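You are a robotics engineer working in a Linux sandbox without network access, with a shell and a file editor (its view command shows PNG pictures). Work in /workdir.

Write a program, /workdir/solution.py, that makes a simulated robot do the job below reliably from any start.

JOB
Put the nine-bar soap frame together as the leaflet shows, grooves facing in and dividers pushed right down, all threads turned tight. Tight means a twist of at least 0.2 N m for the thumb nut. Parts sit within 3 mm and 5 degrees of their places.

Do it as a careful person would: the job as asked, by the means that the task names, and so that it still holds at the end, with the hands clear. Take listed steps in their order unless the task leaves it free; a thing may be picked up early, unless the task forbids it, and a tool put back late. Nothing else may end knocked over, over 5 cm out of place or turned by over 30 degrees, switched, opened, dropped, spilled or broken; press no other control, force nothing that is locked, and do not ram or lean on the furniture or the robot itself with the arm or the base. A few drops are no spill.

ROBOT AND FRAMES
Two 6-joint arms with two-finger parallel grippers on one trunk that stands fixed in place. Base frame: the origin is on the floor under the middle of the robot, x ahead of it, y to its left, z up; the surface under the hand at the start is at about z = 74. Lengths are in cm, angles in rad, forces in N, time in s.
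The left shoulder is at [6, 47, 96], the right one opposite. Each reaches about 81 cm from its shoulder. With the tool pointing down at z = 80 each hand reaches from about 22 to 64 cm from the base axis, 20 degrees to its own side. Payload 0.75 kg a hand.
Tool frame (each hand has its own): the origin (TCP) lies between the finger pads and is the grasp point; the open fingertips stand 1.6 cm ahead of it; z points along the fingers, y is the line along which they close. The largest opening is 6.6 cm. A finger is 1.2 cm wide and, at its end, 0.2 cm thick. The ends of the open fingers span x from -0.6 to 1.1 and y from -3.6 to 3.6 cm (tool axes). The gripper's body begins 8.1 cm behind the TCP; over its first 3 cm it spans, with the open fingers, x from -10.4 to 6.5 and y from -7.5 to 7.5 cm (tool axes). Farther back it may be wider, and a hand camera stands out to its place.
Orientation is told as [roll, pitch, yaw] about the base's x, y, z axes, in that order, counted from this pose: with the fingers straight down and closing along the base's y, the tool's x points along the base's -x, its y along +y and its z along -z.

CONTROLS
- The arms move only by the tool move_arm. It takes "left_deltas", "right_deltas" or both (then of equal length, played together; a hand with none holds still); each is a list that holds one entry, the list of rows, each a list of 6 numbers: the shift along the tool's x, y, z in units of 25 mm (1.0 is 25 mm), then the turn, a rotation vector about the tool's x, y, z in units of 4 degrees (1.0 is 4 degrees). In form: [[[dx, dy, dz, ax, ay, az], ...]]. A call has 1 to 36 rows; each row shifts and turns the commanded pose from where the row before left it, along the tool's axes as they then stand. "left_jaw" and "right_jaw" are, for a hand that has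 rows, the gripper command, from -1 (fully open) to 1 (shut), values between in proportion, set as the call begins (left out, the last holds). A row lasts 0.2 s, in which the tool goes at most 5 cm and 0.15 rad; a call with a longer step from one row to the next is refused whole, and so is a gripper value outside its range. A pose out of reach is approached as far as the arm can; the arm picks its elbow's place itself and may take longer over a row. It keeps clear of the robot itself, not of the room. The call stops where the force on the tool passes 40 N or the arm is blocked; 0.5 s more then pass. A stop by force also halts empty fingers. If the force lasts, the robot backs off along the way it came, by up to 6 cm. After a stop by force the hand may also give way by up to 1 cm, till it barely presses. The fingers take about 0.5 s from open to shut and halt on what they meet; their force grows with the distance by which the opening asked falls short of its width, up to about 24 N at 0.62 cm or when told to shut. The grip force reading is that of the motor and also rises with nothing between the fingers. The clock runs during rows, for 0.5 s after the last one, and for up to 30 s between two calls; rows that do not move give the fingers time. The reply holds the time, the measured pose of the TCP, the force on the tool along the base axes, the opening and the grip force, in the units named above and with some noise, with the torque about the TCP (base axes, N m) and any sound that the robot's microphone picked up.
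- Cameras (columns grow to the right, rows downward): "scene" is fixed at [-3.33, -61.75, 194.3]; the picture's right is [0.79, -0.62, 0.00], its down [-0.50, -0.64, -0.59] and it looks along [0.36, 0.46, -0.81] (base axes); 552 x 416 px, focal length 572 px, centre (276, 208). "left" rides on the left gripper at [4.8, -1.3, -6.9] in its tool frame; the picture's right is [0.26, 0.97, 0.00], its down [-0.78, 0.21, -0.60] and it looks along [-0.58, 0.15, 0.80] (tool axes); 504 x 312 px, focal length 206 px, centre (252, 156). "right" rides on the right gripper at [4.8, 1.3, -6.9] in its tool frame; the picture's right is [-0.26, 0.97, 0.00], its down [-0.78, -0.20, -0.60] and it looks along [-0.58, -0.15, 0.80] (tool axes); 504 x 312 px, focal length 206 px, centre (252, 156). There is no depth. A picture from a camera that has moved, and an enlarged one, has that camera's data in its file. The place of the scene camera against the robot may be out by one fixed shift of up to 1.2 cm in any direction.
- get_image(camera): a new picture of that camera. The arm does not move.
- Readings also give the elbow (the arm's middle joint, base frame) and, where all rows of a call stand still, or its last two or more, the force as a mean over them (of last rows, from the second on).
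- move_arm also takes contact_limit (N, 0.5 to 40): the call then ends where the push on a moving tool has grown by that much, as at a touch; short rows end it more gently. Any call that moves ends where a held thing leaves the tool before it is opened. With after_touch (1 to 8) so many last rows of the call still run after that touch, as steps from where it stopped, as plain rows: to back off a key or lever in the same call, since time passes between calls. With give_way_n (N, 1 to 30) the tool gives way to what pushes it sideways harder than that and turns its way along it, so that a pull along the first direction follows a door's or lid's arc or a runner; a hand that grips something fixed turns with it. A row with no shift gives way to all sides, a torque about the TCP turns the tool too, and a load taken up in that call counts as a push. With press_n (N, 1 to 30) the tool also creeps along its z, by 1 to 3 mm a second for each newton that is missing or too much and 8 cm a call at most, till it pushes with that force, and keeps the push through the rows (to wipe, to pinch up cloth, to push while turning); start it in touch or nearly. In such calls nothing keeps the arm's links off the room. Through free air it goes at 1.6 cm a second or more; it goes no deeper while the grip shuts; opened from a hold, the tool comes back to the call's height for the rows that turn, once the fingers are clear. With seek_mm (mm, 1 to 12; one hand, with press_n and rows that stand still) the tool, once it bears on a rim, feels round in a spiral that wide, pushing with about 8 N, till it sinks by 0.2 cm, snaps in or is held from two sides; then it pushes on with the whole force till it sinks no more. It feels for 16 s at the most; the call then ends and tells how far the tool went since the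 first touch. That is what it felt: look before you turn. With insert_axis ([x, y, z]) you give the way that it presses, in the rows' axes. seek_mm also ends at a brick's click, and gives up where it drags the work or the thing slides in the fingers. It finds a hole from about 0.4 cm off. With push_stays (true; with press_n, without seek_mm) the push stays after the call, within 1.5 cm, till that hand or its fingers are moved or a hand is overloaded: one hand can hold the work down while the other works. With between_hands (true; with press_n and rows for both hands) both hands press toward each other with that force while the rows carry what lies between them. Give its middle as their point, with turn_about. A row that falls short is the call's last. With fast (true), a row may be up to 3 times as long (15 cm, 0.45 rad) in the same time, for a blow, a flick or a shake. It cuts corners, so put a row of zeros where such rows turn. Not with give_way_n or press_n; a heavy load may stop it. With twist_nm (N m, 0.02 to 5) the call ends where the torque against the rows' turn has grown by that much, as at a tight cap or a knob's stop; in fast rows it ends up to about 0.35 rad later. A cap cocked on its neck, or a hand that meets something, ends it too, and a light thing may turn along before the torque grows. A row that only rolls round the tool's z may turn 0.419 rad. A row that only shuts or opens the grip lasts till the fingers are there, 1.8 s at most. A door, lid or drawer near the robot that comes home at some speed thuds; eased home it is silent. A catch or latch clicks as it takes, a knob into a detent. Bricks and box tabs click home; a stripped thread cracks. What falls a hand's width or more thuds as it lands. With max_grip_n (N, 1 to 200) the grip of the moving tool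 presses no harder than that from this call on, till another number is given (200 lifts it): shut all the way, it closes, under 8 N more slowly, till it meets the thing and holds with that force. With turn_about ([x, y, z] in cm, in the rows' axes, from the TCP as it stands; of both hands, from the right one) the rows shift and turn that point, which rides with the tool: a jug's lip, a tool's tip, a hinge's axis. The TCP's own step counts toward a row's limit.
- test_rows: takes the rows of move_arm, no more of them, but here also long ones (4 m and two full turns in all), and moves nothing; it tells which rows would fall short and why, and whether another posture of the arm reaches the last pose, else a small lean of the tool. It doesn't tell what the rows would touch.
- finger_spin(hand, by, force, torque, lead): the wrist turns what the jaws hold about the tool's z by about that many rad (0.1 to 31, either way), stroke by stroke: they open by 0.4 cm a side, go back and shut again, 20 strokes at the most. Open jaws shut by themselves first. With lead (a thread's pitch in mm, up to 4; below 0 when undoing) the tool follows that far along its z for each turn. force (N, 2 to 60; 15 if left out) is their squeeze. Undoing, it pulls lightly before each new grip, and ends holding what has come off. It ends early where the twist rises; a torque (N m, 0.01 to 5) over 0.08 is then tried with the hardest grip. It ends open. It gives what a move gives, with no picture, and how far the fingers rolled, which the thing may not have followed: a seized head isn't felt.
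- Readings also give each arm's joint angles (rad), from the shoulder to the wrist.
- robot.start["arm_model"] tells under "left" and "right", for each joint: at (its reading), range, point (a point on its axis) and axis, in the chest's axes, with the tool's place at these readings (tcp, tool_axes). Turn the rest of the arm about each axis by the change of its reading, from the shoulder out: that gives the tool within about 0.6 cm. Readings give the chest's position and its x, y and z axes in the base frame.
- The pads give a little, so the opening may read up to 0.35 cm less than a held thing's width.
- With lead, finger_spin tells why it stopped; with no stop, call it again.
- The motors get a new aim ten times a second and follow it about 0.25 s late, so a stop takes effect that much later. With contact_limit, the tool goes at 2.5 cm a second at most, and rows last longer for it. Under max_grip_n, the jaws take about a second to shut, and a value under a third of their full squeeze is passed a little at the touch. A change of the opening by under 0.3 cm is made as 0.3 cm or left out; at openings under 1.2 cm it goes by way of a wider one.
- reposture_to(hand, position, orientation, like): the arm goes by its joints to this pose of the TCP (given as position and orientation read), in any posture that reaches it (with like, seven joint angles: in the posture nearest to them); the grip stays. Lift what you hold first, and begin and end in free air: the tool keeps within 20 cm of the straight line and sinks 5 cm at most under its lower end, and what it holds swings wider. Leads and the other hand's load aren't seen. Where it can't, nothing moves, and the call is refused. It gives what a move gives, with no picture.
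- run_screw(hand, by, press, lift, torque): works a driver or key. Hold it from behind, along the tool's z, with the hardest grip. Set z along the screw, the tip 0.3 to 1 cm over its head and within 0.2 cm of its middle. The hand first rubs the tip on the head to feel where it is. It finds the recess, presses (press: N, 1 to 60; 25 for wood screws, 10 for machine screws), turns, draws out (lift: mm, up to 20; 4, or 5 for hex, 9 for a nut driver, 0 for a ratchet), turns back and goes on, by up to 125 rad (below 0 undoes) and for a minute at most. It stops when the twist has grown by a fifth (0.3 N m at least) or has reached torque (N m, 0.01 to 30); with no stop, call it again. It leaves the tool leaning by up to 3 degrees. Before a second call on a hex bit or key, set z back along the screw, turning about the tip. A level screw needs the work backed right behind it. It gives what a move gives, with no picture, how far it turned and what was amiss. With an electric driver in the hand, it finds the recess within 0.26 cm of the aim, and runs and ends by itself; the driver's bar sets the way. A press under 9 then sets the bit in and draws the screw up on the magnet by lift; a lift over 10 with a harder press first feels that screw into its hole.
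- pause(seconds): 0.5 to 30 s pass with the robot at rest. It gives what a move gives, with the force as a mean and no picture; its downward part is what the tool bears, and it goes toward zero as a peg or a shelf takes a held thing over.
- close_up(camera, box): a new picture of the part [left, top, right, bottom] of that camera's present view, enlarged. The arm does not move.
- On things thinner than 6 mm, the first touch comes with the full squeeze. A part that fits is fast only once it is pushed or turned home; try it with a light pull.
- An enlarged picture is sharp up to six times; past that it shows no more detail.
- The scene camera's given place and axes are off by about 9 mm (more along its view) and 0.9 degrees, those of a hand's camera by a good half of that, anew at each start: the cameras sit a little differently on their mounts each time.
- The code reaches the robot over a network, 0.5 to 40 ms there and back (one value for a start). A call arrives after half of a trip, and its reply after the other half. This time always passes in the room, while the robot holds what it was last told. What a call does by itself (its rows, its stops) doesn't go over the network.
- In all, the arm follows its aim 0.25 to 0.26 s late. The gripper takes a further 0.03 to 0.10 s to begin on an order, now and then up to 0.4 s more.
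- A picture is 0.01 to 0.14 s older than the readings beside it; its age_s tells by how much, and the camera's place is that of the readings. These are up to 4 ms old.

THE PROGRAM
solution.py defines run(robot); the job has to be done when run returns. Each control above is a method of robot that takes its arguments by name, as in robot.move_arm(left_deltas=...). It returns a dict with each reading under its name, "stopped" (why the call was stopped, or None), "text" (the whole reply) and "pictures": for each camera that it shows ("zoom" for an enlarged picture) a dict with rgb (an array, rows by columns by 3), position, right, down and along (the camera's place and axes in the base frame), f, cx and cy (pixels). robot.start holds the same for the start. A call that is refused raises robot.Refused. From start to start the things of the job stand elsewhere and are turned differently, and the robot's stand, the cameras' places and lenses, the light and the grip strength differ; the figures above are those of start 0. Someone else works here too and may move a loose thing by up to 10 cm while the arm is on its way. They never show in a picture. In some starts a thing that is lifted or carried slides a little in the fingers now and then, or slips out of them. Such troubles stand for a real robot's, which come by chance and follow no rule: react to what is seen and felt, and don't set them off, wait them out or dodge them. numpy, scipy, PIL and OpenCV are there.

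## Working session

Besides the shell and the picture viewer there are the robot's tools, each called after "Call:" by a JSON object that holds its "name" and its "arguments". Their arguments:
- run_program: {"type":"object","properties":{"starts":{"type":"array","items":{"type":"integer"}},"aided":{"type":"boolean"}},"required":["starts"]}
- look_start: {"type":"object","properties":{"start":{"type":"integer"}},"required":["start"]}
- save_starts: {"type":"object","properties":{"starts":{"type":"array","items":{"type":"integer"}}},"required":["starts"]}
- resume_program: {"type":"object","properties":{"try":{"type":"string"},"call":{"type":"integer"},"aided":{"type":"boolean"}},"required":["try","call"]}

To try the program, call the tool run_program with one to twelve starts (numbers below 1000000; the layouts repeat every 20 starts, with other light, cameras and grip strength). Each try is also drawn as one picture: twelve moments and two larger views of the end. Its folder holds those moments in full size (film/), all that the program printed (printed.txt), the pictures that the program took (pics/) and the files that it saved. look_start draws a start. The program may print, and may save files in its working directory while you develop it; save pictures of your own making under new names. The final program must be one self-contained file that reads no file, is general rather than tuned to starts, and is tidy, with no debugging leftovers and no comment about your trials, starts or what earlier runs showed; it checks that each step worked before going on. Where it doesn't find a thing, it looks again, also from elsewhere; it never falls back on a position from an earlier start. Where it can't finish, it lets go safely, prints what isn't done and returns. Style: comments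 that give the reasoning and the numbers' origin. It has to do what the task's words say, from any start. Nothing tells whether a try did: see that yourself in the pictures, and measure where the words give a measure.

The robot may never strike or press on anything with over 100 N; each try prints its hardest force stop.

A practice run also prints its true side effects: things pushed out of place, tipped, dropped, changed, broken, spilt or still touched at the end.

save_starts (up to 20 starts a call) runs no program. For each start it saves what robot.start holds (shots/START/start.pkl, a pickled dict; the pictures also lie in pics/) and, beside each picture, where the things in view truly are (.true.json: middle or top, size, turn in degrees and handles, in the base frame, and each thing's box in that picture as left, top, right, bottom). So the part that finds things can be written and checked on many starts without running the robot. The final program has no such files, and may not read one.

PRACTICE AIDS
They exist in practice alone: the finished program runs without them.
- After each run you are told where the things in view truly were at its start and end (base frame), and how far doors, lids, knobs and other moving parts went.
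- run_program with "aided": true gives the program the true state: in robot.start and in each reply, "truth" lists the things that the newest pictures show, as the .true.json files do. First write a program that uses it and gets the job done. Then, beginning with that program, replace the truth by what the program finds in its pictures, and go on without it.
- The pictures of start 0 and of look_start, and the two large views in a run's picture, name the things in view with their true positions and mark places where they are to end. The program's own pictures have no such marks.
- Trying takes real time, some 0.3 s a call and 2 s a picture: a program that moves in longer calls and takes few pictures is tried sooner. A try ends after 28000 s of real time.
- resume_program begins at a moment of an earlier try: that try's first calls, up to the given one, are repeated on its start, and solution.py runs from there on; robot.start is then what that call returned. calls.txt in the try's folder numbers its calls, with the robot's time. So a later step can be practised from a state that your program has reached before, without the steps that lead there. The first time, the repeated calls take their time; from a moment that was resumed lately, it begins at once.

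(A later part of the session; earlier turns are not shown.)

Call:
{"name": "run_program", "arguments": {"starts": [20,21,23,24]}}

```text
start 20: the program ran to its end; ended at 27 s after 20 calls; force stops 0; side effects: none; picture: runs/017_start20/film.png
truly, at the start (base frame, cm): frame base middle [51.7, -1.7, 78.4], turned 170.0 degrees; frame side middle [53.2, 30.9, 77.1], turned -88.0 degrees; frame side middle [57.6, 31.0, 77.1], turned -88.0 degrees; frame end middle [53.8, -27.5, 77.1], turned -90.0 degrees; frame end middle [58.2, -27.5, 77.1], turned -90.0 degrees; long divider middle [45.6, 30.7, 76.9], turned -88.0 degrees; long divider middle [49.2, 30.8, 76.9], turned -88.0 degrees; cross divider middle [46.2, -27.5, 76.9], turned -90.0 degrees; cross divider middle [49.8, -27.5, 76.9], turned -90.0 degrees; clamp bar middle [41.4, 30.5, 76.2], turned -88.0 degrees; clamp bar middle [30.6, 28.8, 74.6], turned -95.0 degrees; thumb nut middle [32.0, -6.2, 74.8], turned -146.0 degrees; thumb nut middle [39.7, -25.1, 75.6], turned 90.0 degrees; thumb nut middle [38.5, -30.6, 75.6], turned -5.0 degrees; thumb nut middle [69.7, -37.5, 74.8], turned -123.0 degrees; long parts rack middle [47.6, 30.7, 75.1], turned -88.0 degrees
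truly, at the end (base frame, cm): frame base middle [51.7, -1.7, 78.4], turned 170.0 degrees; frame side middle [53.2, 30.9, 77.1], turned -88.0 degrees; frame side middle [57.6, 31.0, 77.1], turned -88.0 degrees; frame end middle [53.8, -27.5, 77.1], turned -90.0 degrees; frame end middle [58.2, -27.5, 77.1], turned -90.0 degrees; long divider middle [45.6, 30.7, 76.9], turned -88.0 degrees; long divider middle [49.2, 30.8, 76.9], turned -88.0 degrees; cross divider middle [46.2, -27.5, 76.9], turned -90.0 degrees; cross divider middle [49.8, -27.5, 76.9], turned -90.0 degrees; clamp bar middle [41.4, 30.5, 76.2], turned -88.0 degrees; clamp bar middle [30.6, 28.8, 74.6], turned -95.0 degrees; thumb nut middle [32.0, -6.2, 74.8], turned -146.0 degrees; thumb nut middle [39.7, -25.1, 75.6], turned 90.0 degrees; thumb nut middle [38.5, -30.6, 75.6], turned -5.0 degrees; thumb nut middle [69.7, -37.5, 74.8], turned -123.0 degrees; long parts rack middle [47.6, 30.7, 75.1], turned -88.0 degrees
[20] 1798337540.532466 8.524058818817139 27.0

start 21: the program ran to its end; ended at 28 s after 20 calls; force stops 0; side effects: none; picture: runs/017_start21/film.png
truly, at the start (base frame, cm): frame base middle [51.2, -0.5, 78.4], turned -90.0 degrees; frame side middle [53.6, 29.5, 77.1], turned -88.0 degrees; frame side middle [58.0, 29.7, 77.1], turned -88.0 degrees; frame end middle [53.8, -27.5, 77.1], turned -90.0 degrees; frame end middle [58.2, -27.5, 77.1], turned -90.0 degrees; long divider middle [46.0, 29.3, 76.9], turned -88.0 degrees; long divider middle [49.6, 29.4, 76.9], turned -88.0 degrees; cross divider middle [46.2, -27.5, 76.9], turned -90.0 degrees; cross divider middle [49.8, -27.5, 76.9], turned -90.0 degrees; clamp bar middle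 [41.9, 29.1, 76.2], turned -88.0 degrees; clamp bar middle [34.0, 21.1, 75.2], turned -105.0 degrees; thumb nut middle [66.3, -13.3, 74.8], turned -130.0 degrees; thumb nut middle [39.7, -25.1, 75.6], turned 90.0 degrees; thumb nut middle [39.7, -29.9, 75.6], turned 90.0 degrees; thumb nut middle [51.6, -40.2, 74.8], turned -4.0 degrees; long parts rack middle [48.0, 29.3, 75.1], turned -88.0 degrees
truly, at the end (base frame, cm): frame base middle [51.2, -0.5, 78.4], turned -90.0 degrees; frame side middle [53.6, 29.5, 77.1], turned -88.0 degrees; frame side middle [58.0, 29.7, 77.1], turned -88.0 degrees; frame end middle [53.8, -27.5, 77.1], turned -90.0 degrees; frame end middle [58.2, -27.5, 77.1], turned -90.0 degrees; long divider middle [46.0, 29.3, 76.9], turned -88.0 degrees; long divider middle [49.6, 29.4, 76.9], turned -88.0 degrees; cross divider middle [46.2, -27.5, 76.9], turned -90.0 degrees; cross divider middle [49.8, -27.5, 76.9], turned -90.0 degrees; clamp bar middle [41.9, 29.1, 76.2], turned -88.0 degrees; clamp bar middle [34.0, 21.1, 75.2], turned -105.0 degrees; thumb nut middle [66.3, -13.3, 74.8], turned -130.0 degrees; thumb nut middle [39.7, -25.1, 75.6], turned 90.0 degrees; thumb nut middle [39.7, -29.9, 75.6], turned 90.0 degrees; thumb nut middle [51.6, -40.2, 74.8], turned -4.0 degrees; long parts rack middle [48.0, 29.3, 75.1], turned -88.0 degrees
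[20] 1798337540.5619092 8.499601602554321 27.8

start 23: the program ran to its end; ended at 26 s after 20 calls; force stops 0; side effects: none; picture: runs/017_start23/film.png
truly, at the start (base frame, cm): frame base middle [45.6, -15.9, 78.4], turned -93.0 degrees; frame side middle [48.8, 14.7, 77.1], turned -92.0 degrees; frame side middle [53.2, 14.6, 77.1], turned -92.0 degrees; frame end middle [48.8, -42.5, 77.1], turned -90.0 degrees; frame end middle [53.2, -42.5, 77.1], turned -90.0 degrees; long divider middle [41.2, 15.0, 76.9], turned -92.0 degrees; long divider middle [44.8, 14.9, 76.9], turned -92.0 degrees; cross divider middle [41.2, -42.5, 76.9], turned -90.0 degrees; cross divider middle [44.8, -42.5, 76.9], turned -90.0 degrees; clamp bar middle [37.0, 15.1, 76.2], turned -92.0 degrees; clamp bar middle [28.7, 7.0, 75.0], turned -88.0 degrees; thumb nut middle [28.6, -16.6, 74.8], turned -21.0 degrees; thumb nut middle [34.7, -40.1, 75.6], turned 90.0 degrees; thumb nut middle [33.9, -48.1, 75.6], turned 157.0 degrees; thumb nut middle [53.5, -57.1, 74.8], turned 97.0 degrees; short parts rack middle [43.2, -42.5, 75.1], turned -90.0 degrees
truly, at the end (base frame, cm): frame base middle [45.6, -15.9, 78.4], turned -93.0 degrees; frame side middle [48.8, 14.7, 77.1], turned -92.0 degrees; frame side middle [53.2, 14.6, 77.1], turned -92.0 degrees; frame end middle [48.8, -42.5, 77.1], turned -90.0 degrees; frame end middle [53.2, -42.5, 77.1], turned -90.0 degrees; long divider middle [41.2, 15.0, 76.9], turned -92.0 degrees; long divider middle [44.8, 14.9, 76.9], turned -92.0 degrees; cross divider middle [41.2, -42.5, 76.9], turned -90.0 degrees; cross divider middle [44.8, -42.5, 76.9], turned -90.0 degrees; clamp bar middle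 [37.0, 15.1, 76.2], turned -92.0 degrees; clamp bar middle [28.7, 7.0, 75.0], turned -88.0 degrees; thumb nut middle [28.6, -16.6, 74.8], turned -21.0 degrees; thumb nut middle [34.7, -40.1, 75.6], turned 90.0 degrees; thumb nut middle [33.9, -48.1, 75.6], turned 157.0 degrees; thumb nut middle [53.5, -57.1, 74.8], turned 97.0 degrees; short parts rack middle [43.2, -42.5, 75.1], turned -90.0 degrees
[20] 1798337540.2649446 8.176424741744995 26.3

start 24: the program ran to its end; ended at 27 s after 20 calls; force stops 0; side effects: none; picture: runs/017_start24/film.png
truly, at the start (base frame, cm): frame base middle [46.6, 3.4, 78.4], turned -177.0 degrees; frame side middle [49.5, 30.3, 77.1], turned -91.0 degrees; frame side middle [53.9, 30.3, 77.1], turned -91.0 degrees; frame end middle [48.8, -22.5, 77.1], turned -90.0 degrees; frame end middle [53.2, -22.5, 77.1], turned -90.0 degrees; long divider middle [41.9, 30.4, 76.9], turned -91.0 degrees; long divider middle [45.5, 30.4, 76.9], turned -91.0 degrees; cross divider middle [41.2, -22.5, 76.9], turned -90.0 degrees; cross divider middle [44.8, -22.5, 76.9], turned -90.0 degrees; clamp bar middle [37.7, 30.5, 76.2], turned -91.0 degrees; clamp bar middle [29.3, 35.0, 75.0], turned 81.0 degrees; thumb nut middle [27.3, -6.8, 74.8], turned -19.0 degrees; thumb nut middle [34.7, -20.1, 75.6], turned 90.0 degrees; thumb nut middle [34.7, -24.9, 75.6], turned 90.0 degrees; thumb nut middle [41.9, -35.8, 74.8], turned 25.0 degrees; long parts rack middle [43.9, 30.4, 75.1], turned -91.0 degrees
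truly, at the end (base frame, cm): frame base middle [46.6, 3.4, 78.4], turned -177.0 degrees; frame side middle [49.5, 30.3, 77.1], turned -91.0 degrees; frame side middle [53.9, 30.3, 77.1], turned -91.0 degrees; frame end middle [48.8, -22.5, 77.1], turned -90.0 degrees; frame end middle [53.2, -22.5, 77.1], turned -90.0 degrees; long divider middle [41.9, 30.4, 76.9], turned -91.0 degrees; long divider middle [45.5, 30.4, 76.9], turned -91.0 degrees; cross divider middle [41.2, -22.5, 76.9], turned -90.0 degrees; cross divider middle [44.8, -22.5, 76.9], turned -90.0 degrees; clamp bar middle [37.7, 30.5, 76.2], turned -91.0 degrees; clamp bar middle [29.3, 35.0, 75.0], turned 81.0 degrees; thumb nut middle [27.3, -6.8, 74.8], turned -19.0 degrees; thumb nut middle [34.7, -20.1, 75.6], turned 90.0 degrees; thumb nut middle [34.7, -24.9, 75.6], turned 90.0 degrees; thumb nut middle [41.9, -35.8, 74.8], turned 25.0 degrees; long parts rack middle [43.9, 30.4, 75.1], turned -91.0 degrees
[20] 1798337540.7050161 8.4889235496521 27.0
```

```bash
cd /workdir; ls -la runs/017_start20 | head -20; head -c 300 solution.py | head -3; tail -5 solution.py
```

```text
total 8800
drwxr-xr-x  4 agent agent    4096 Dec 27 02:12 .
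drwxr-xr-x 23 agent agent    4096 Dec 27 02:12 ..
-rw-r--r--  1 agent agent     374 Jan  1  1970 calls.txt
drwxr-xr-x  2 agent agent    4096 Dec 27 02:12 film
-rw-r--r--  1 agent agent 1159225 Jan  1  1970 film.png
drwxr-xr-x  2 agent agent    4096 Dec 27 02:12 pics
-rw-r--r--  1 agent agent      46 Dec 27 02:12 printed.txt
-rw-r--r--  1 agent agent   58783 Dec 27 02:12 solution.py
-rw-r--r--  1 agent agent 7758839 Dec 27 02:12 survey.pkl
import copy
import itertools

    for arm in c.arms:
        go(arm,46,25,-.5,62,36);go(arm,42,0,-.9,55,38);go(arm,40,30,-2.2,70,34)
    c.picture(c.scene_camera)
    pickle.dump((robot.start,rec.log),open('survey.pkl','wb'))
    say(T0,time.time()-T0,c.last['t'])
```

Call:
{"name": "run_program", "arguments": {"starts": [25,26,27,28,29,30,31,32,34,35,37,38]}}

```text
start 25: the program ran to its end; ended at 26 s after 20 calls; force stops 0; side effects: none; picture: runs/018_start25/film.png
truly, at the start (base frame, cm): frame base middle [49.5, -15.5, 78.4], turned -82.0 degrees; frame side middle [50.1, 14.7, 77.1], turned -92.0 degrees; frame side middle [54.5, 14.5, 77.1], turned -92.0 degrees; frame end middle [48.8, -42.5, 77.1], turned -90.0 degrees; frame end middle [53.2, -42.5, 77.1], turned -90.0 degrees; long divider middle [42.5, 14.9, 76.9], turned -92.0 degrees; long divider middle [46.1, 14.8, 76.9], turned -92.0 degrees; cross divider middle [41.2, -42.5, 76.9], turned -90.0 degrees; cross divider middle [44.8, -42.5, 76.9], turned -90.0 degrees; clamp bar middle [38.3, 15.0, 76.2], turned -92.0 degrees; clamp bar middle [31.5, 15.1, 75.7], turned -81.0 degrees; thumb nut middle [31.0, -8.7, 74.8], turned 173.0 degrees; thumb nut middle [34.7, -40.1, 75.6], turned 90.0 degrees; thumb nut middle [34.7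, -44.9, 75.6], turned 90.0 degrees; thumb nut middle [37.8, -59.7, 74.8], turned 99.0 degrees; long parts rack middle [44.5, 14.8, 75.1], turned -92.0 degrees
truly, at the end (base frame, cm): frame base middle [49.5, -15.5, 78.4], turned -82.0 degrees; frame side middle [50.1, 14.7, 77.1], turned -92.0 degrees; frame side middle [54.5, 14.5, 77.1], turned -92.0 degrees; frame end middle [48.8, -42.5, 77.1], turned -90.0 degrees; frame end middle [53.2, -42.5, 77.1], turned -90.0 degrees; long divider middle [42.5, 14.9, 76.9], turned -92.0 degrees; long divider middle [46.1, 14.8, 76.9], turned -92.0 degrees; cross divider middle [41.2, -42.5, 76.9], turned -90.0 degrees; cross divider middle [44.8, -42.5, 76.9], turned -90.0 degrees; clamp bar middle [38.3, 15.0, 76.2], turned -92.0 degrees; clamp bar middle [31.5, 15.1, 75.7], turned -81.0 degrees; thumb nut middle [31.0, -8.7, 74.8], turned 173.0 degrees; thumb nut middle [34.7, -40.1, 75.6], turned 90.0 degrees; thumb nut middle [34.7, -44.9, 75.6], turned 90.0 degrees; thumb nut middle [37.8, -59.7, 74.8], turned 99.0 degrees; short parts rack middle [43.2, -42.5, 75.1], turned -90.0 degrees
[20] 1798337911.9563897 8.9551420211792 26.3

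start 26: the program ran to its end; ended at 28 s after 20 calls; force stops 0; side effects: none; picture: runs/018_start26/film.png
truly, at the start (base frame, cm): frame base middle [51.2, -0.5, 78.4], turned -90.0 degrees; frame side middle [53.6, 29.7, 77.1], turned -86.0 degrees; frame side middle [57.9, 30.0, 77.1], turned -86.0 degrees; frame end middle [53.8, -27.5, 77.1], turned -90.0 degrees; frame end middle [58.2, -27.5, 77.1], turned -90.0 degrees; long divider middle [46.0, 29.2, 76.9], turned -86.0 degrees; long divider middle [49.6, 29.4, 76.9], turned -86.0 degrees; cross divider middle [46.2, -27.5, 76.9], turned -90.0 degrees; cross divider middle [49.8, -27.5, 76.9], turned -90.0 degrees; clamp bar middle [41.8, 28.9, 76.2], turned -86.0 degrees; clamp bar middle [33.2, 20.6, 74.6], turned -86.0 degrees; thumb nut middle [37.1, -17.9, 75.6], turned -119.0 degrees; thumb nut middle [39.7, -25.1, 75.6], turned 90.0 degrees; thumb nut middle [39.7, -29.9, 75.6], turned 90.0 degrees; thumb nut middle [32.5, -32.8, 74.8], turned -67.0 degrees; long parts rack middle [48.0, 29.3, 75.1], turned -86.0 degrees
truly, at the end (base frame, cm): frame base middle [51.2, -0.5, 78.4], turned -90.0 degrees; frame side middle [53.6, 29.7, 77.1], turned -86.0 degrees; frame side middle [57.9, 30.0, 77.1], turned -86.0 degrees; frame end middle [53.8, -27.5, 77.1], turned -90.0 degrees; frame end middle [58.2, -27.5, 77.1], turned -90.0 degrees; long divider middle [46.0, 29.2, 76.9], turned -86.0 degrees; long divider middle [49.6, 29.4, 76.9], turned -86.0 degrees; cross divider middle [46.2, -27.5, 76.9], turned -90.0 degrees; cross divider middle [49.8, -27.5, 76.9], turned -90.0 degrees; clamp bar middle [41.8, 28.9, 76.2], turned -86.0 degrees; clamp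 bar middle [33.2, 20.6, 74.6], turned -86.0 degrees; thumb nut middle [37.1, -17.9, 75.6], turned -119.0 degrees; thumb nut middle [39.7, -25.1, 75.6], turned 90.0 degrees; thumb nut middle [39.7, -29.9, 75.6], turned 90.0 degrees; thumb nut middle [32.5, -32.8, 74.8], turned -67.0 degrees; long parts rack middle [48.0, 29.3, 75.1], turned -86.0 degrees
[20] 1798337904.816539 10.4393789768219 28.0

start 27: the program ran to its end; ended at 28 s after 20 calls; force stops 0; side effects: none; picture: runs/018_start27/film.png
truly, at the start (base frame, cm): frame base middle [48.1, -1.8, 78.4], turned -177.0 degrees; frame side middle [50.4, 31.1, 77.1], turned -85.0 degrees; frame side middle [54.8, 31.5, 77.1], turned -85.0 degrees; frame end middle [48.8, -27.5, 77.1], turned -90.0 degrees; frame end middle [53.2, -27.5, 77.1], turned -90.0 degrees; long divider middle [42.8, 30.5, 76.9], turned -85.0 degrees; long divider middle [46.4, 30.8, 76.9], turned -85.0 degrees; cross divider middle [41.2, -27.5, 76.9], turned -90.0 degrees; cross divider middle [44.8, -27.5, 76.9], turned -90.0 degrees; clamp bar middle [38.6, 30.1, 76.2], turned -85.0 degrees; clamp bar middle [27.6, 37.3, 74.6], turned 91.0 degrees; thumb nut middle [42.9, -43.0, 74.8], turned 175.0 degrees; thumb nut middle [34.7, -25.1, 75.6], turned 90.0 degrees; thumb nut middle [34.7, -29.9, 75.6], turned 90.0 degrees; thumb nut middle [27.9, -24.5, 74.8], turned 14.0 degrees; short parts rack middle [43.2, -27.5, 75.1], turned -90.0 degrees
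truly, at the end (base frame, cm): frame base middle [48.1, -1.8, 78.4], turned -177.0 degrees; frame side middle [50.4, 31.1, 77.1], turned -85.0 degrees; frame side middle [54.8, 31.5, 77.1], turned -85.0 degrees; frame end middle [48.8, -27.5, 77.1], turned -90.0 degrees; frame end middle [53.2, -27.5, 77.1], turned -90.0 degrees; long divider middle [42.8, 30.5, 76.9], turned -85.0 degrees; long divider middle [46.4, 30.8, 76.9], turned -85.0 degrees; cross divider middle [41.2, -27.5, 76.9], turned -90.0 degrees; cross divider middle [44.8, -27.5, 76.9], turned -90.0 degrees; clamp bar middle [38.6, 30.1, 76.2], turned -85.0 degrees; clamp bar middle [27.6, 37.3, 74.6], turned 91.0 degrees; thumb nut middle [42.9, -43.0, 74.8], turned 175.0 degrees; thumb nut middle [34.7, -25.1, 75.6], turned 90.0 degrees; thumb nut middle [34.7, -29.9, 75.6], turned 90.0 degrees; thumb nut middle [27.9, -24.5, 74.8], turned 14.0 degrees; long parts rack middle [44.8, 30.6, 75.1], turned -85.0 degrees
[20] 1798337913.247519 9.465750694274902 28.0

start 28: the program ran to its end; ended at 26 s after 20 calls; force stops 0; side effects: none; picture: runs/018_start28/film.png
truly, at the start (base frame, cm): frame base middle [48.4, -12.0, 78.4], turned 11.0 degrees; frame side middle [48.9, 18.8, 77.1], turned -106.0 degrees; frame side middle [53.1, 17.5, 77.1], turned -106.0 degrees; frame end middle [48.8, -37.5, 77.1], turned -90.0 degrees; frame end middle [53.2, -37.5, 77.1], turned -90.0 degrees; long divider middle [41.6, 20.9, 76.9], turned -106.0 degrees; long divider middle [45.0, 19.9, 76.9], turned -106.0 degrees; cross divider middle [41.2, -37.5, 76.9], turned -90.0 degrees; cross divider middle [44.8, -37.5, 76.9], turned -90.0 degrees; clamp bar middle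 [37.5, 22.1, 76.2], turned -106.0 degrees; clamp bar middle [33.7, 23.2, 76.2], turned -106.0 degrees; thumb nut middle [29.5, -20.0, 74.8], turned 147.0 degrees; thumb nut middle [34.7, -35.1, 75.6], turned 90.0 degrees; thumb nut middle [34.7, -39.9, 75.6], turned 90.0 degrees; thumb nut middle [36.3, -53.1, 74.8], turned -89.0 degrees; short parts rack middle [43.2, -37.5, 75.1], turned -90.0 degrees
truly, at the end (base frame, cm): frame base middle [48.4, -12.0, 78.4], turned 11.0 degrees; frame side middle [48.9, 18.8, 77.1], turned -106.0 degrees; frame side middle [53.1, 17.5, 77.1], turned -106.0 degrees; frame end middle [48.8, -37.5, 77.1], turned -90.0 degrees; frame end middle [53.2, -37.5, 77.1], turned -90.0 degrees; long divider middle [41.6, 20.9, 76.9], turned -106.0 degrees; long divider middle [45.0, 19.9, 76.9], turned -106.0 degrees; cross divider middle [41.2, -37.5, 76.9], turned -90.0 degrees; cross divider middle [44.8, -37.5, 76.9], turned -90.0 degrees; clamp bar middle [37.5, 22.1, 76.2], turned -106.0 degrees; clamp bar middle [33.7, 23.2, 76.2], turned -106.0 degrees; thumb nut middle [29.5, -20.0, 74.8], turned 147.0 degrees; thumb nut middle [34.7, -35.1, 75.6], turned 90.0 degrees; thumb nut middle [34.7, -39.9, 75.6], turned 90.0 degrees; thumb nut middle [36.3, -53.1, 74.8], turned -89.0 degrees; short parts rack middle [43.2, -37.5, 75.1], turned -90.0 degrees
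[20] 1798337913.2862492 8.788304805755615 25.7

start 29: the program ran to its end; ended at 27 s after 20 calls; force stops 0; side effects: none; picture: runs/018_start29/film.png
truly, at the start (base frame, cm): frame base middle [57.2, -7.7, 78.4], turned 171.0 degrees; frame side middle [59.0, 22.9, 77.1], turned -86.0 degrees; frame side middle [63.4, 23.2, 77.1], turned -86.0 degrees; frame end middle [58.8, -32.5, 77.1], turned -90.0 degrees; frame end middle [63.2, -32.5, 77.1], turned -90.0 degrees; long divider middle [51.4, 22.3, 76.9], turned -86.0 degrees; long divider middle [55.0, 22.6, 76.9], turned -86.0 degrees; cross divider middle [51.2, -32.5, 76.9], turned -90.0 degrees; cross divider middle [54.8, -32.5, 76.9], turned -90.0 degrees; clamp bar middle [47.3, 22.0, 76.2], turned -86.0 degrees; clamp bar middle [41.5, 27.0, 76.2], turned -87.0 degrees; thumb nut middle [51.3, -48.3, 74.8], turned 66.0 degrees; thumb nut middle [44.7, -30.1, 75.6], turned 90.0 degrees; thumb nut middle [44.7, -34.9, 75.6], turned 90.0 degrees; thumb nut middle [37.0, -29.7, 74.8], turned 60.0 degrees; short parts rack middle [53.2, -32.5, 75.1], turned -90.0 degrees
truly, at the end (base frame, cm): frame base middle [57.2, -7.7, 78.4], turned 171.0 degrees; frame side middle [59.0, 22.9, 77.1], turned -86.0 degrees; frame side middle [63.4, 23.2, 77.1], turned -86.0 degrees; frame end middle [58.8, -32.5, 77.1], turned -90.0 degrees; frame end middle [63.2, -32.5, 77.1], turned -90.0 degrees; long divider middle [51.4, 22.3, 76.9], turned -86.0 degrees; long divider middle [55.0, 22.6, 76.9], turned -86.0 degrees; cross divider middle [51.2, -32.5, 76.9], turned -90.0 degrees; cross divider middle [54.8, -32.5, 76.9], turned -90.0 degrees; clamp bar middle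 [47.3, 22.0, 76.2], turned -86.0 degrees; clamp bar middle [41.5, 27.0, 76.2], turned -87.0 degrees; thumb nut middle [51.3, -48.3, 74.8], turned 66.0 degrees; thumb nut middle [44.7, -30.1, 75.6], turned 90.0 degrees; thumb nut middle [44.7, -34.9, 75.6], turned 90.0 degrees; thumb nut middle [37.0, -29.7, 74.8], turned 60.0 degrees; short parts rack middle [53.2, -32.5, 75.1], turned -90.0 degrees
[20] 1798337913.7074754 9.024252891540527 26.6

start 30: the program ran to its end; ended at 28 s after 20 calls; force stops 0; side effects: none; picture: runs/018_start30/film.png
truly, at the start (base frame, cm): frame base middle [51.5, 3.9, 78.4], turned -82.0 degrees; frame side middle [49.5, 35.7, 77.1], turned -94.0 degrees; frame side middle [53.9, 35.4, 77.1], turned -94.0 degrees; frame end middle [48.8, -22.5, 77.1], turned -90.0 degrees; frame end middle [53.2, -22.5, 77.1], turned -90.0 degrees; long divider middle [41.9, 36.3, 76.9], turned -94.0 degrees; long divider middle [45.5, 36.0, 76.9], turned -94.0 degrees; cross divider middle [41.2, -22.5, 76.9], turned -90.0 degrees; cross divider middle [44.8, -22.5, 76.9], turned -90.0 degrees; clamp bar middle [37.7, 36.6, 76.2], turned -94.0 degrees; clamp bar middle [33.7, 36.9, 76.2], turned -94.0 degrees; thumb nut middle [31.2, 17.4, 74.8], turned -177.0 degrees; thumb nut middle [34.7, -20.1, 75.6], turned 90.0 degrees; thumb nut middle [34.7, -24.9, 75.6], turned 90.0 degrees; thumb nut middle [40.4, -34.0, 74.8], turned 116.0 degrees; long parts rack middle [43.9, 36.1, 75.1], turned -94.0 degrees
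truly, at the end (base frame, cm): frame base middle [51.5, 3.9, 78.4], turned -82.0 degrees; frame side middle [49.5, 35.7, 77.1], turned -94.0 degrees; frame side middle [53.9, 35.4, 77.1], turned -94.0 degrees; frame end middle [48.8, -22.5, 77.1], turned -90.0 degrees; frame end middle [53.2, -22.5, 77.1], turned -90.0 degrees; long divider middle [41.9, 36.3, 76.9], turned -94.0 degrees; long divider middle [45.5, 36.0, 76.9], turned -94.0 degrees; cross divider middle [41.2, -22.5, 76.9], turned -90.0 degrees; cross divider middle [44.8, -22.5, 76.9], turned -90.0 degrees; clamp bar middle [37.7, 36.6, 76.2], turned -94.0 degrees; clamp bar middle [33.7, 36.9, 76.2], turned -94.0 degrees; thumb nut middle [31.2, 17.4, 74.8], turned -177.0 degrees; thumb nut middle [34.7, -20.1, 75.6], turned 90.0 degrees; thumb nut middle [34.7, -24.9, 75.6], turned 90.0 degrees; thumb nut middle [40.4, -34.0, 74.8], turned 116.0 degrees; long parts rack middle [43.9, 36.1, 75.1], turned -94.0 degrees
[20] 1798337904.7085865 10.024255514144897 27.7

start 31: the program ran to its end; ended at 27 s after 20 calls; force stops 0; side effects: none; picture: runs/018_start31/film.png
truly, at the start (base frame, cm): frame base middle [50.3, -1.6, 78.4], turned -89.0 degrees; frame side middle [53.1, 28.7, 77.1], turned -94.0 degrees; frame side middle [57.5, 28.4, 77.1], turned -94.0 degrees; frame end middle [53.8, -27.5, 77.1], turned -90.0 degrees; frame end middle [58.2, -27.5, 77.1], turned -90.0 degrees; long divider middle [45.5, 29.3, 76.9], turned -94.0 degrees; long divider middle [49.1, 29.0, 76.9], turned -94.0 degrees; cross divider middle [46.2, -27.5, 76.9], turned -90.0 degrees; cross divider middle [49.8, -27.5, 76.9], turned -90.0 degrees; clamp bar middle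 [41.3, 29.6, 76.2], turned -94.0 degrees; clamp bar middle [32.0, 28.5, 75.0], turned 77.0 degrees; thumb nut middle [32.8, -2.1, 74.8], turned 63.0 degrees; thumb nut middle [39.7, -25.1, 75.6], turned 90.0 degrees; thumb nut middle [39.7, -29.9, 75.6], turned 90.0 degrees; thumb nut middle [41.6, -44.7, 74.8], turned 90.0 degrees; long parts rack middle [47.5, 29.2, 75.1], turned -94.0 degrees
truly, at the end (base frame, cm): frame base middle [50.3, -1.6, 78.4], turned -89.0 degrees; frame side middle [53.1, 28.7, 77.1], turned -94.0 degrees; frame side middle [57.5, 28.4, 77.1], turned -94.0 degrees; frame end middle [53.8, -27.5, 77.1], turned -90.0 degrees; frame end middle [58.2, -27.5, 77.1], turned -90.0 degrees; long divider middle [45.5, 29.3, 76.9], turned -94.0 degrees; long divider middle [49.1, 29.0, 76.9], turned -94.0 degrees; cross divider middle [46.2, -27.5, 76.9], turned -90.0 degrees; cross divider middle [49.8, -27.5, 76.9], turned -90.0 degrees; clamp bar middle [41.3, 29.6, 76.2], turned -94.0 degrees; clamp bar middle [32.0, 28.5, 75.0], turned 77.0 degrees; thumb nut middle [32.8, -2.1, 74.8], turned 63.0 degrees; thumb nut middle [39.7, -25.1, 75.6], turned 90.0 degrees; thumb nut middle [39.7, -29.9, 75.6], turned 90.0 degrees; thumb nut middle [41.6, -44.7, 74.8], turned 90.0 degrees; long parts rack middle [47.5, 29.2, 75.1], turned -94.0 degrees
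[20] 1798337896.1510496 9.846811294555664 26.9

start 32: the program ran to its end; ended at 27 s after 20 calls; force stops 0; side effects: none; picture: runs/018_start32/film.png
truly, at the start (base frame, cm): frame base middle [55.8, 0.4, 78.4], turned -90.0 degrees; frame side middle [53.0, 30.7, 77.1], turned -88.0 degrees; frame side middle [57.4, 30.9, 77.1], turned -88.0 degrees; frame end middle [53.8, -27.5, 77.1], turned -90.0 degrees; frame end middle [58.2, -27.5, 77.1], turned -90.0 degrees; long divider middle [45.4, 30.5, 76.9], turned -88.0 degrees; long divider middle [49.0, 30.6, 76.9], turned -88.0 degrees; cross divider middle [46.2, -27.5, 76.9], turned -90.0 degrees; cross divider middle [49.8, -27.5, 76.9], turned -90.0 degrees; clamp bar middle [41.2, 30.4, 76.2], turned -88.0 degrees; clamp bar middle [33.7, 37.7, 75.6], turned -81.0 degrees; thumb nut middle [31.3, -31.6, 74.8], turned -33.0 degrees; thumb nut middle [39.7, -25.1, 75.6], turned 90.0 degrees; thumb nut middle [39.7, -29.9, 75.6], turned 90.0 degrees; thumb nut middle [35.7, 0.2, 74.8], turned -65.0 degrees; short parts rack middle [48.2, -27.5, 75.1], turned -90.0 degrees
truly, at the end (base frame, cm): frame base middle [55.8, 0.4, 78.4], turned -90.0 degrees; frame side middle [53.0, 30.7, 77.1], turned -88.0 degrees; frame side middle [57.4, 30.9, 77.1], turned -88.0 degrees; frame end middle [53.8, -27.5, 77.1], turned -90.0 degrees; frame end middle [58.2, -27.5, 77.1], turned -90.0 degrees; long divider middle [45.4, 30.5, 76.9], turned -88.0 degrees; long divider middle [49.0, 30.6, 76.9], turned -88.0 degrees; cross divider middle [46.2, -27.5, 76.9], turned -90.0 degrees; cross divider middle [49.8, -27.5, 76.9], turned -90.0 degrees; clamp bar middle [41.2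, 30.4, 76.2], turned -88.0 degrees; clamp bar middle [33.7, 37.7, 75.6], turned -81.0 degrees; thumb nut middle [31.3, -31.6, 74.8], turned -33.0 degrees; thumb nut middle [39.7, -25.1, 75.6], turned 90.0 degrees; thumb nut middle [39.7, -29.9, 75.6], turned 90.0 degrees; thumb nut middle [35.7, 0.2, 74.8], turned -65.0 degrees; long parts rack middle [47.4, 30.6, 75.1], turned -88.0 degrees
[20] 1798337896.227455 9.94854211807251 27.2

start 34: the program ran to its end; ended at 27 s after 20 calls; force stops 0; side effects: none; picture: runs/018_start34/film.png
truly, at the start (base frame, cm): frame base middle [50.7, 4.8, 78.4], turned -91.0 degrees; frame side middle [53.0, 34.3, 77.1], turned -91.0 degrees; frame side middle [57.4, 34.2, 77.1], turned -91.0 degrees; frame end middle [53.8, -22.5, 77.1], turned -90.0 degrees; frame end middle [58.2, -22.5, 77.1], turned -90.0 degrees; long divider middle [45.4, 34.4, 76.9], turned -91.0 degrees; long divider middle [49.0, 34.3, 76.9], turned -91.0 degrees; cross divider middle [46.2, -22.5, 76.9], turned -90.0 degrees; cross divider middle [49.8, -22.5, 76.9], turned -90.0 degrees; clamp bar middle [41.2, 34.5, 76.2], turned -91.0 degrees; clamp bar middle [37.2, 34.6, 76.2], turned -91.0 degrees; thumb nut middle [36.0, -31.8, 75.6], turned -29.0 degrees; thumb nut middle [39.7, -20.1, 75.6], turned 90.0 degrees; thumb nut middle [39.7, -24.9, 75.6], turned 90.0 degrees; thumb nut middle [34.2, -25.1, 75.0], turned -165.0 degrees; long parts rack middle [47.4, 34.4, 75.1], turned -91.0 degrees
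truly, at the end (base frame, cm): frame base middle [50.7, 4.8, 78.4], turned -91.0 degrees; frame side middle [53.0, 34.3, 77.1], turned -91.0 degrees; frame side middle [57.4, 34.2, 77.1], turned -91.0 degrees; frame end middle [53.8, -22.5, 77.1], turned -90.0 degrees; frame end middle [58.2, -22.5, 77.1], turned -90.0 degrees; long divider middle [45.4, 34.4, 76.9], turned -91.0 degrees; long divider middle [49.0, 34.3, 76.9], turned -91.0 degrees; cross divider middle [46.2, -22.5, 76.9], turned -90.0 degrees; cross divider middle [49.8, -22.5, 76.9], turned -90.0 degrees; clamp bar middle [41.2, 34.5, 76.2], turned -91.0 degrees; clamp bar middle [37.2, 34.6, 76.2], turned -91.0 degrees; thumb nut middle [36.0, -31.8, 75.6], turned -29.0 degrees; thumb nut middle [39.7, -20.1, 75.6], turned 90.0 degrees; thumb nut middle [39.7, -24.9, 75.6], turned 90.0 degrees; thumb nut middle [34.2, -25.1, 75.0], turned -165.0 degrees; long parts rack middle [47.4, 34.4, 75.1], turned -91.0 degrees
[20] 1798337905.2185388 10.189378261566162 27.1

start 35: the program ran to its end; ended at 27 s after 20 calls; force stops 0; side effects: none; picture: runs/018_start35/film.png
truly, at the start (base frame, cm): frame base middle [51.2, -0.5, 78.4], turned -90.0 degrees; frame side middle [53.8, 29.5, 77.1], turned -90.0 degrees; frame side middle [58.2, 29.5, 77.1], turned -90.0 degrees; frame end middle [53.8, -27.5, 77.1], turned -90.0 degrees; frame end middle [58.2, -27.5, 77.1], turned -90.0 degrees; long divider middle [46.2, 29.5, 76.9], turned -90.0 degrees; long divider middle [49.8, 29.5, 76.9], turned -90.0 degrees; cross divider middle [46.2, -27.5, 76.9], turned -90.0 degrees; cross divider middle [49.8, -27.5, 76.9], turned -90.0 degrees; clamp bar middle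 [42.0, 29.5, 76.2], turned -90.0 degrees; clamp bar middle [33.9, 17.4, 75.5], turned -104.0 degrees; thumb nut middle [32.2, -39.4, 74.8], turned 153.0 degrees; thumb nut middle [39.7, -25.1, 75.6], turned 90.0 degrees; thumb nut middle [39.7, -29.9, 75.6], turned 90.0 degrees; thumb nut middle [42.2, -47.7, 74.8], turned -145.0 degrees; long parts rack middle [48.2, 29.5, 75.1], turned -90.0 degrees
truly, at the end (base frame, cm): frame base middle [51.2, -0.5, 78.4], turned -90.0 degrees; frame side middle [53.8, 29.5, 77.1], turned -90.0 degrees; frame side middle [58.2, 29.5, 77.1], turned -90.0 degrees; frame end middle [53.8, -27.5, 77.1], turned -90.0 degrees; frame end middle [58.2, -27.5, 77.1], turned -90.0 degrees; long divider middle [46.2, 29.5, 76.9], turned -90.0 degrees; long divider middle [49.8, 29.5, 76.9], turned -90.0 degrees; cross divider middle [46.2, -27.5, 76.9], turned -90.0 degrees; cross divider middle [49.8, -27.5, 76.9], turned -90.0 degrees; clamp bar middle [42.0, 29.5, 76.2], turned -90.0 degrees; clamp bar middle [33.9, 17.4, 75.5], turned -104.0 degrees; thumb nut middle [32.2, -39.4, 74.8], turned 153.0 degrees; thumb nut middle [39.7, -25.1, 75.6], turned 90.0 degrees; thumb nut middle [39.7, -29.9, 75.6], turned 90.0 degrees; thumb nut middle [42.2, -47.7, 74.8], turned -145.0 degrees; long parts rack middle [48.2, 29.5, 75.1], turned -90.0 degrees
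[20] 1798337895.988925 9.785520076751709 27.1

start 37: the program ran to its end; ended at 28 s after 20 calls; force stops 0; side effects: none; picture: runs/018_start37/film.png
truly, at the start (base frame, cm): frame base middle [51.5, -0.6, 78.4], turned -91.0 degrees; frame side middle [54.9, 31.9, 77.1], turned -91.0 degrees; frame side middle [59.3, 31.8, 77.1], turned -91.0 degrees; frame end middle [53.8, -27.5, 77.1], turned -90.0 degrees; frame end middle [58.2, -27.5, 77.1], turned -90.0 degrees; long divider middle [47.3, 32.0, 76.9], turned -91.0 degrees; long divider middle [50.9, 32.0, 76.9], turned -91.0 degrees; cross divider middle [46.2, -27.5, 76.9], turned -90.0 degrees; cross divider middle [49.8, -27.5, 76.9], turned -90.0 degrees; clamp bar middle [43.1, 32.1, 76.2], turned -91.0 degrees; clamp bar middle [29.2, 20.8, 74.6], turned 90.0 degrees; thumb nut middle [39.0, -41.4, 74.8], turned 60.0 degrees; thumb nut middle [39.7, -25.1, 75.6], turned 90.0 degrees; thumb nut middle [39.7, -29.9, 75.6], turned 90.0 degrees; thumb nut middle [30.4, -33.5, 74.8], turned 1.0 degrees; long parts rack middle [49.3, 32.0, 75.1], turned -91.0 degrees
truly, at the end (base frame, cm): frame base middle [51.5, -0.6, 78.4], turned -91.0 degrees; frame side middle [54.9, 31.9, 77.1], turned -91.0 degrees; frame side middle [59.3, 31.8, 77.1], turned -91.0 degrees; frame end middle [53.8, -27.5, 77.1], turned -90.0 degrees; frame end middle [58.2, -27.5, 77.1], turned -90.0 degrees; long divider middle [47.3, 32.0, 76.9], turned -91.0 degrees; long divider middle [50.9, 32.0, 76.9], turned -91.0 degrees; cross divider middle [46.2, -27.5, 76.9], turned -90.0 degrees; cross divider middle [49.8, -27.5, 76.9], turned -90.0 degrees; clamp bar middle [43.1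, 32.1, 76.2], turned -91.0 degrees; clamp bar middle [29.2, 20.8, 74.6], turned 90.0 degrees; thumb nut middle [39.0, -41.4, 74.8], turned 60.0 degrees; thumb nut middle [39.7, -25.1, 75.6], turned 90.0 degrees; thumb nut middle [39.7, -29.9, 75.6], turned 90.0 degrees; thumb nut middle [30.4, -33.5, 74.8], turned 1.0 degrees; long parts rack middle [49.3, 32.0, 75.1], turned -91.0 degrees
[20] 1798337895.9984457 10.192206621170044 27.9

start 38: the program ran to its end; ended at 28 s after 20 calls; force stops 0; side effects: none; picture: runs/018_start38/film.png
truly, at the start (base frame, cm): frame base middle [47.6, -12.2, 78.4], turned -6.0 degrees; frame side middle [48.4, 21.9, 77.1], turned -92.0 degrees; frame side middle [52.8, 21.8, 77.1], turned -92.0 degrees; frame end middle [48.8, -37.5, 77.1], turned -90.0 degrees; frame end middle [53.2, -37.5, 77.1], turned -90.0 degrees; long divider middle [40.8, 22.1, 76.9], turned -92.0 degrees; long divider middle [44.4, 22.0, 76.9], turned -92.0 degrees; cross divider middle [41.2, -37.5, 76.9], turned -90.0 degrees; cross divider middle [44.8, -37.5, 76.9], turned -90.0 degrees; clamp bar middle [36.6, 22.2, 76.2], turned -92.0 degrees; clamp bar middle [32.4, 18.3, 76.2], turned 92.0 degrees; thumb nut middle [30.7, -54.9, 74.8], turned 74.0 degrees; thumb nut middle [34.7, -35.1, 75.6], turned 90.0 degrees; thumb nut middle [34.7, -39.9, 75.6], turned 90.0 degrees; thumb nut middle [26.5, -47.0, 74.8], turned -23.0 degrees; long parts rack middle [42.8, 22.0, 75.1], turned -92.0 degrees
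truly, at the end (base frame, cm): frame base middle [47.6, -12.2, 78.4], turned -6.0 degrees; frame side middle [48.4, 21.9, 77.1], turned -92.0 degrees; frame side middle [52.8, 21.8, 77.1], turned -92.0 degrees; frame end middle [48.8, -37.5, 77.1], turned -90.0 degrees; frame end middle [53.2, -37.5, 77.1], turned -90.0 degrees; long divider middle [40.8, 22.1, 76.9], turned -92.0 degrees; long divider middle [44.4, 22.0, 76.9], turned -92.0 degrees; cross divider middle [41.2, -37.5, 76.9], turned -90.0 degrees; cross divider middle [44.8, -37.5, 76.9], turned -90.0 degrees; clamp bar middle [36.6, 22.2, 76.2], turned -92.0 degrees; clamp bar middle [32.4, 18.3, 76.2], turned 92.0 degrees; thumb nut middle [30.7, -54.9, 74.8], turned 74.0 degrees; thumb nut middle [34.7, -35.1, 75.6], turned 90.0 degrees; thumb nut middle [34.7, -39.9, 75.6], turned 90.0 degrees; thumb nut middle [26.5, -47.0, 74.8], turned -23.0 degrees; short parts rack middle [43.2, -37.5, 75.1], turned -90.0 degrees
[20] 1798337904.9318109 9.941568374633789 27.5
```

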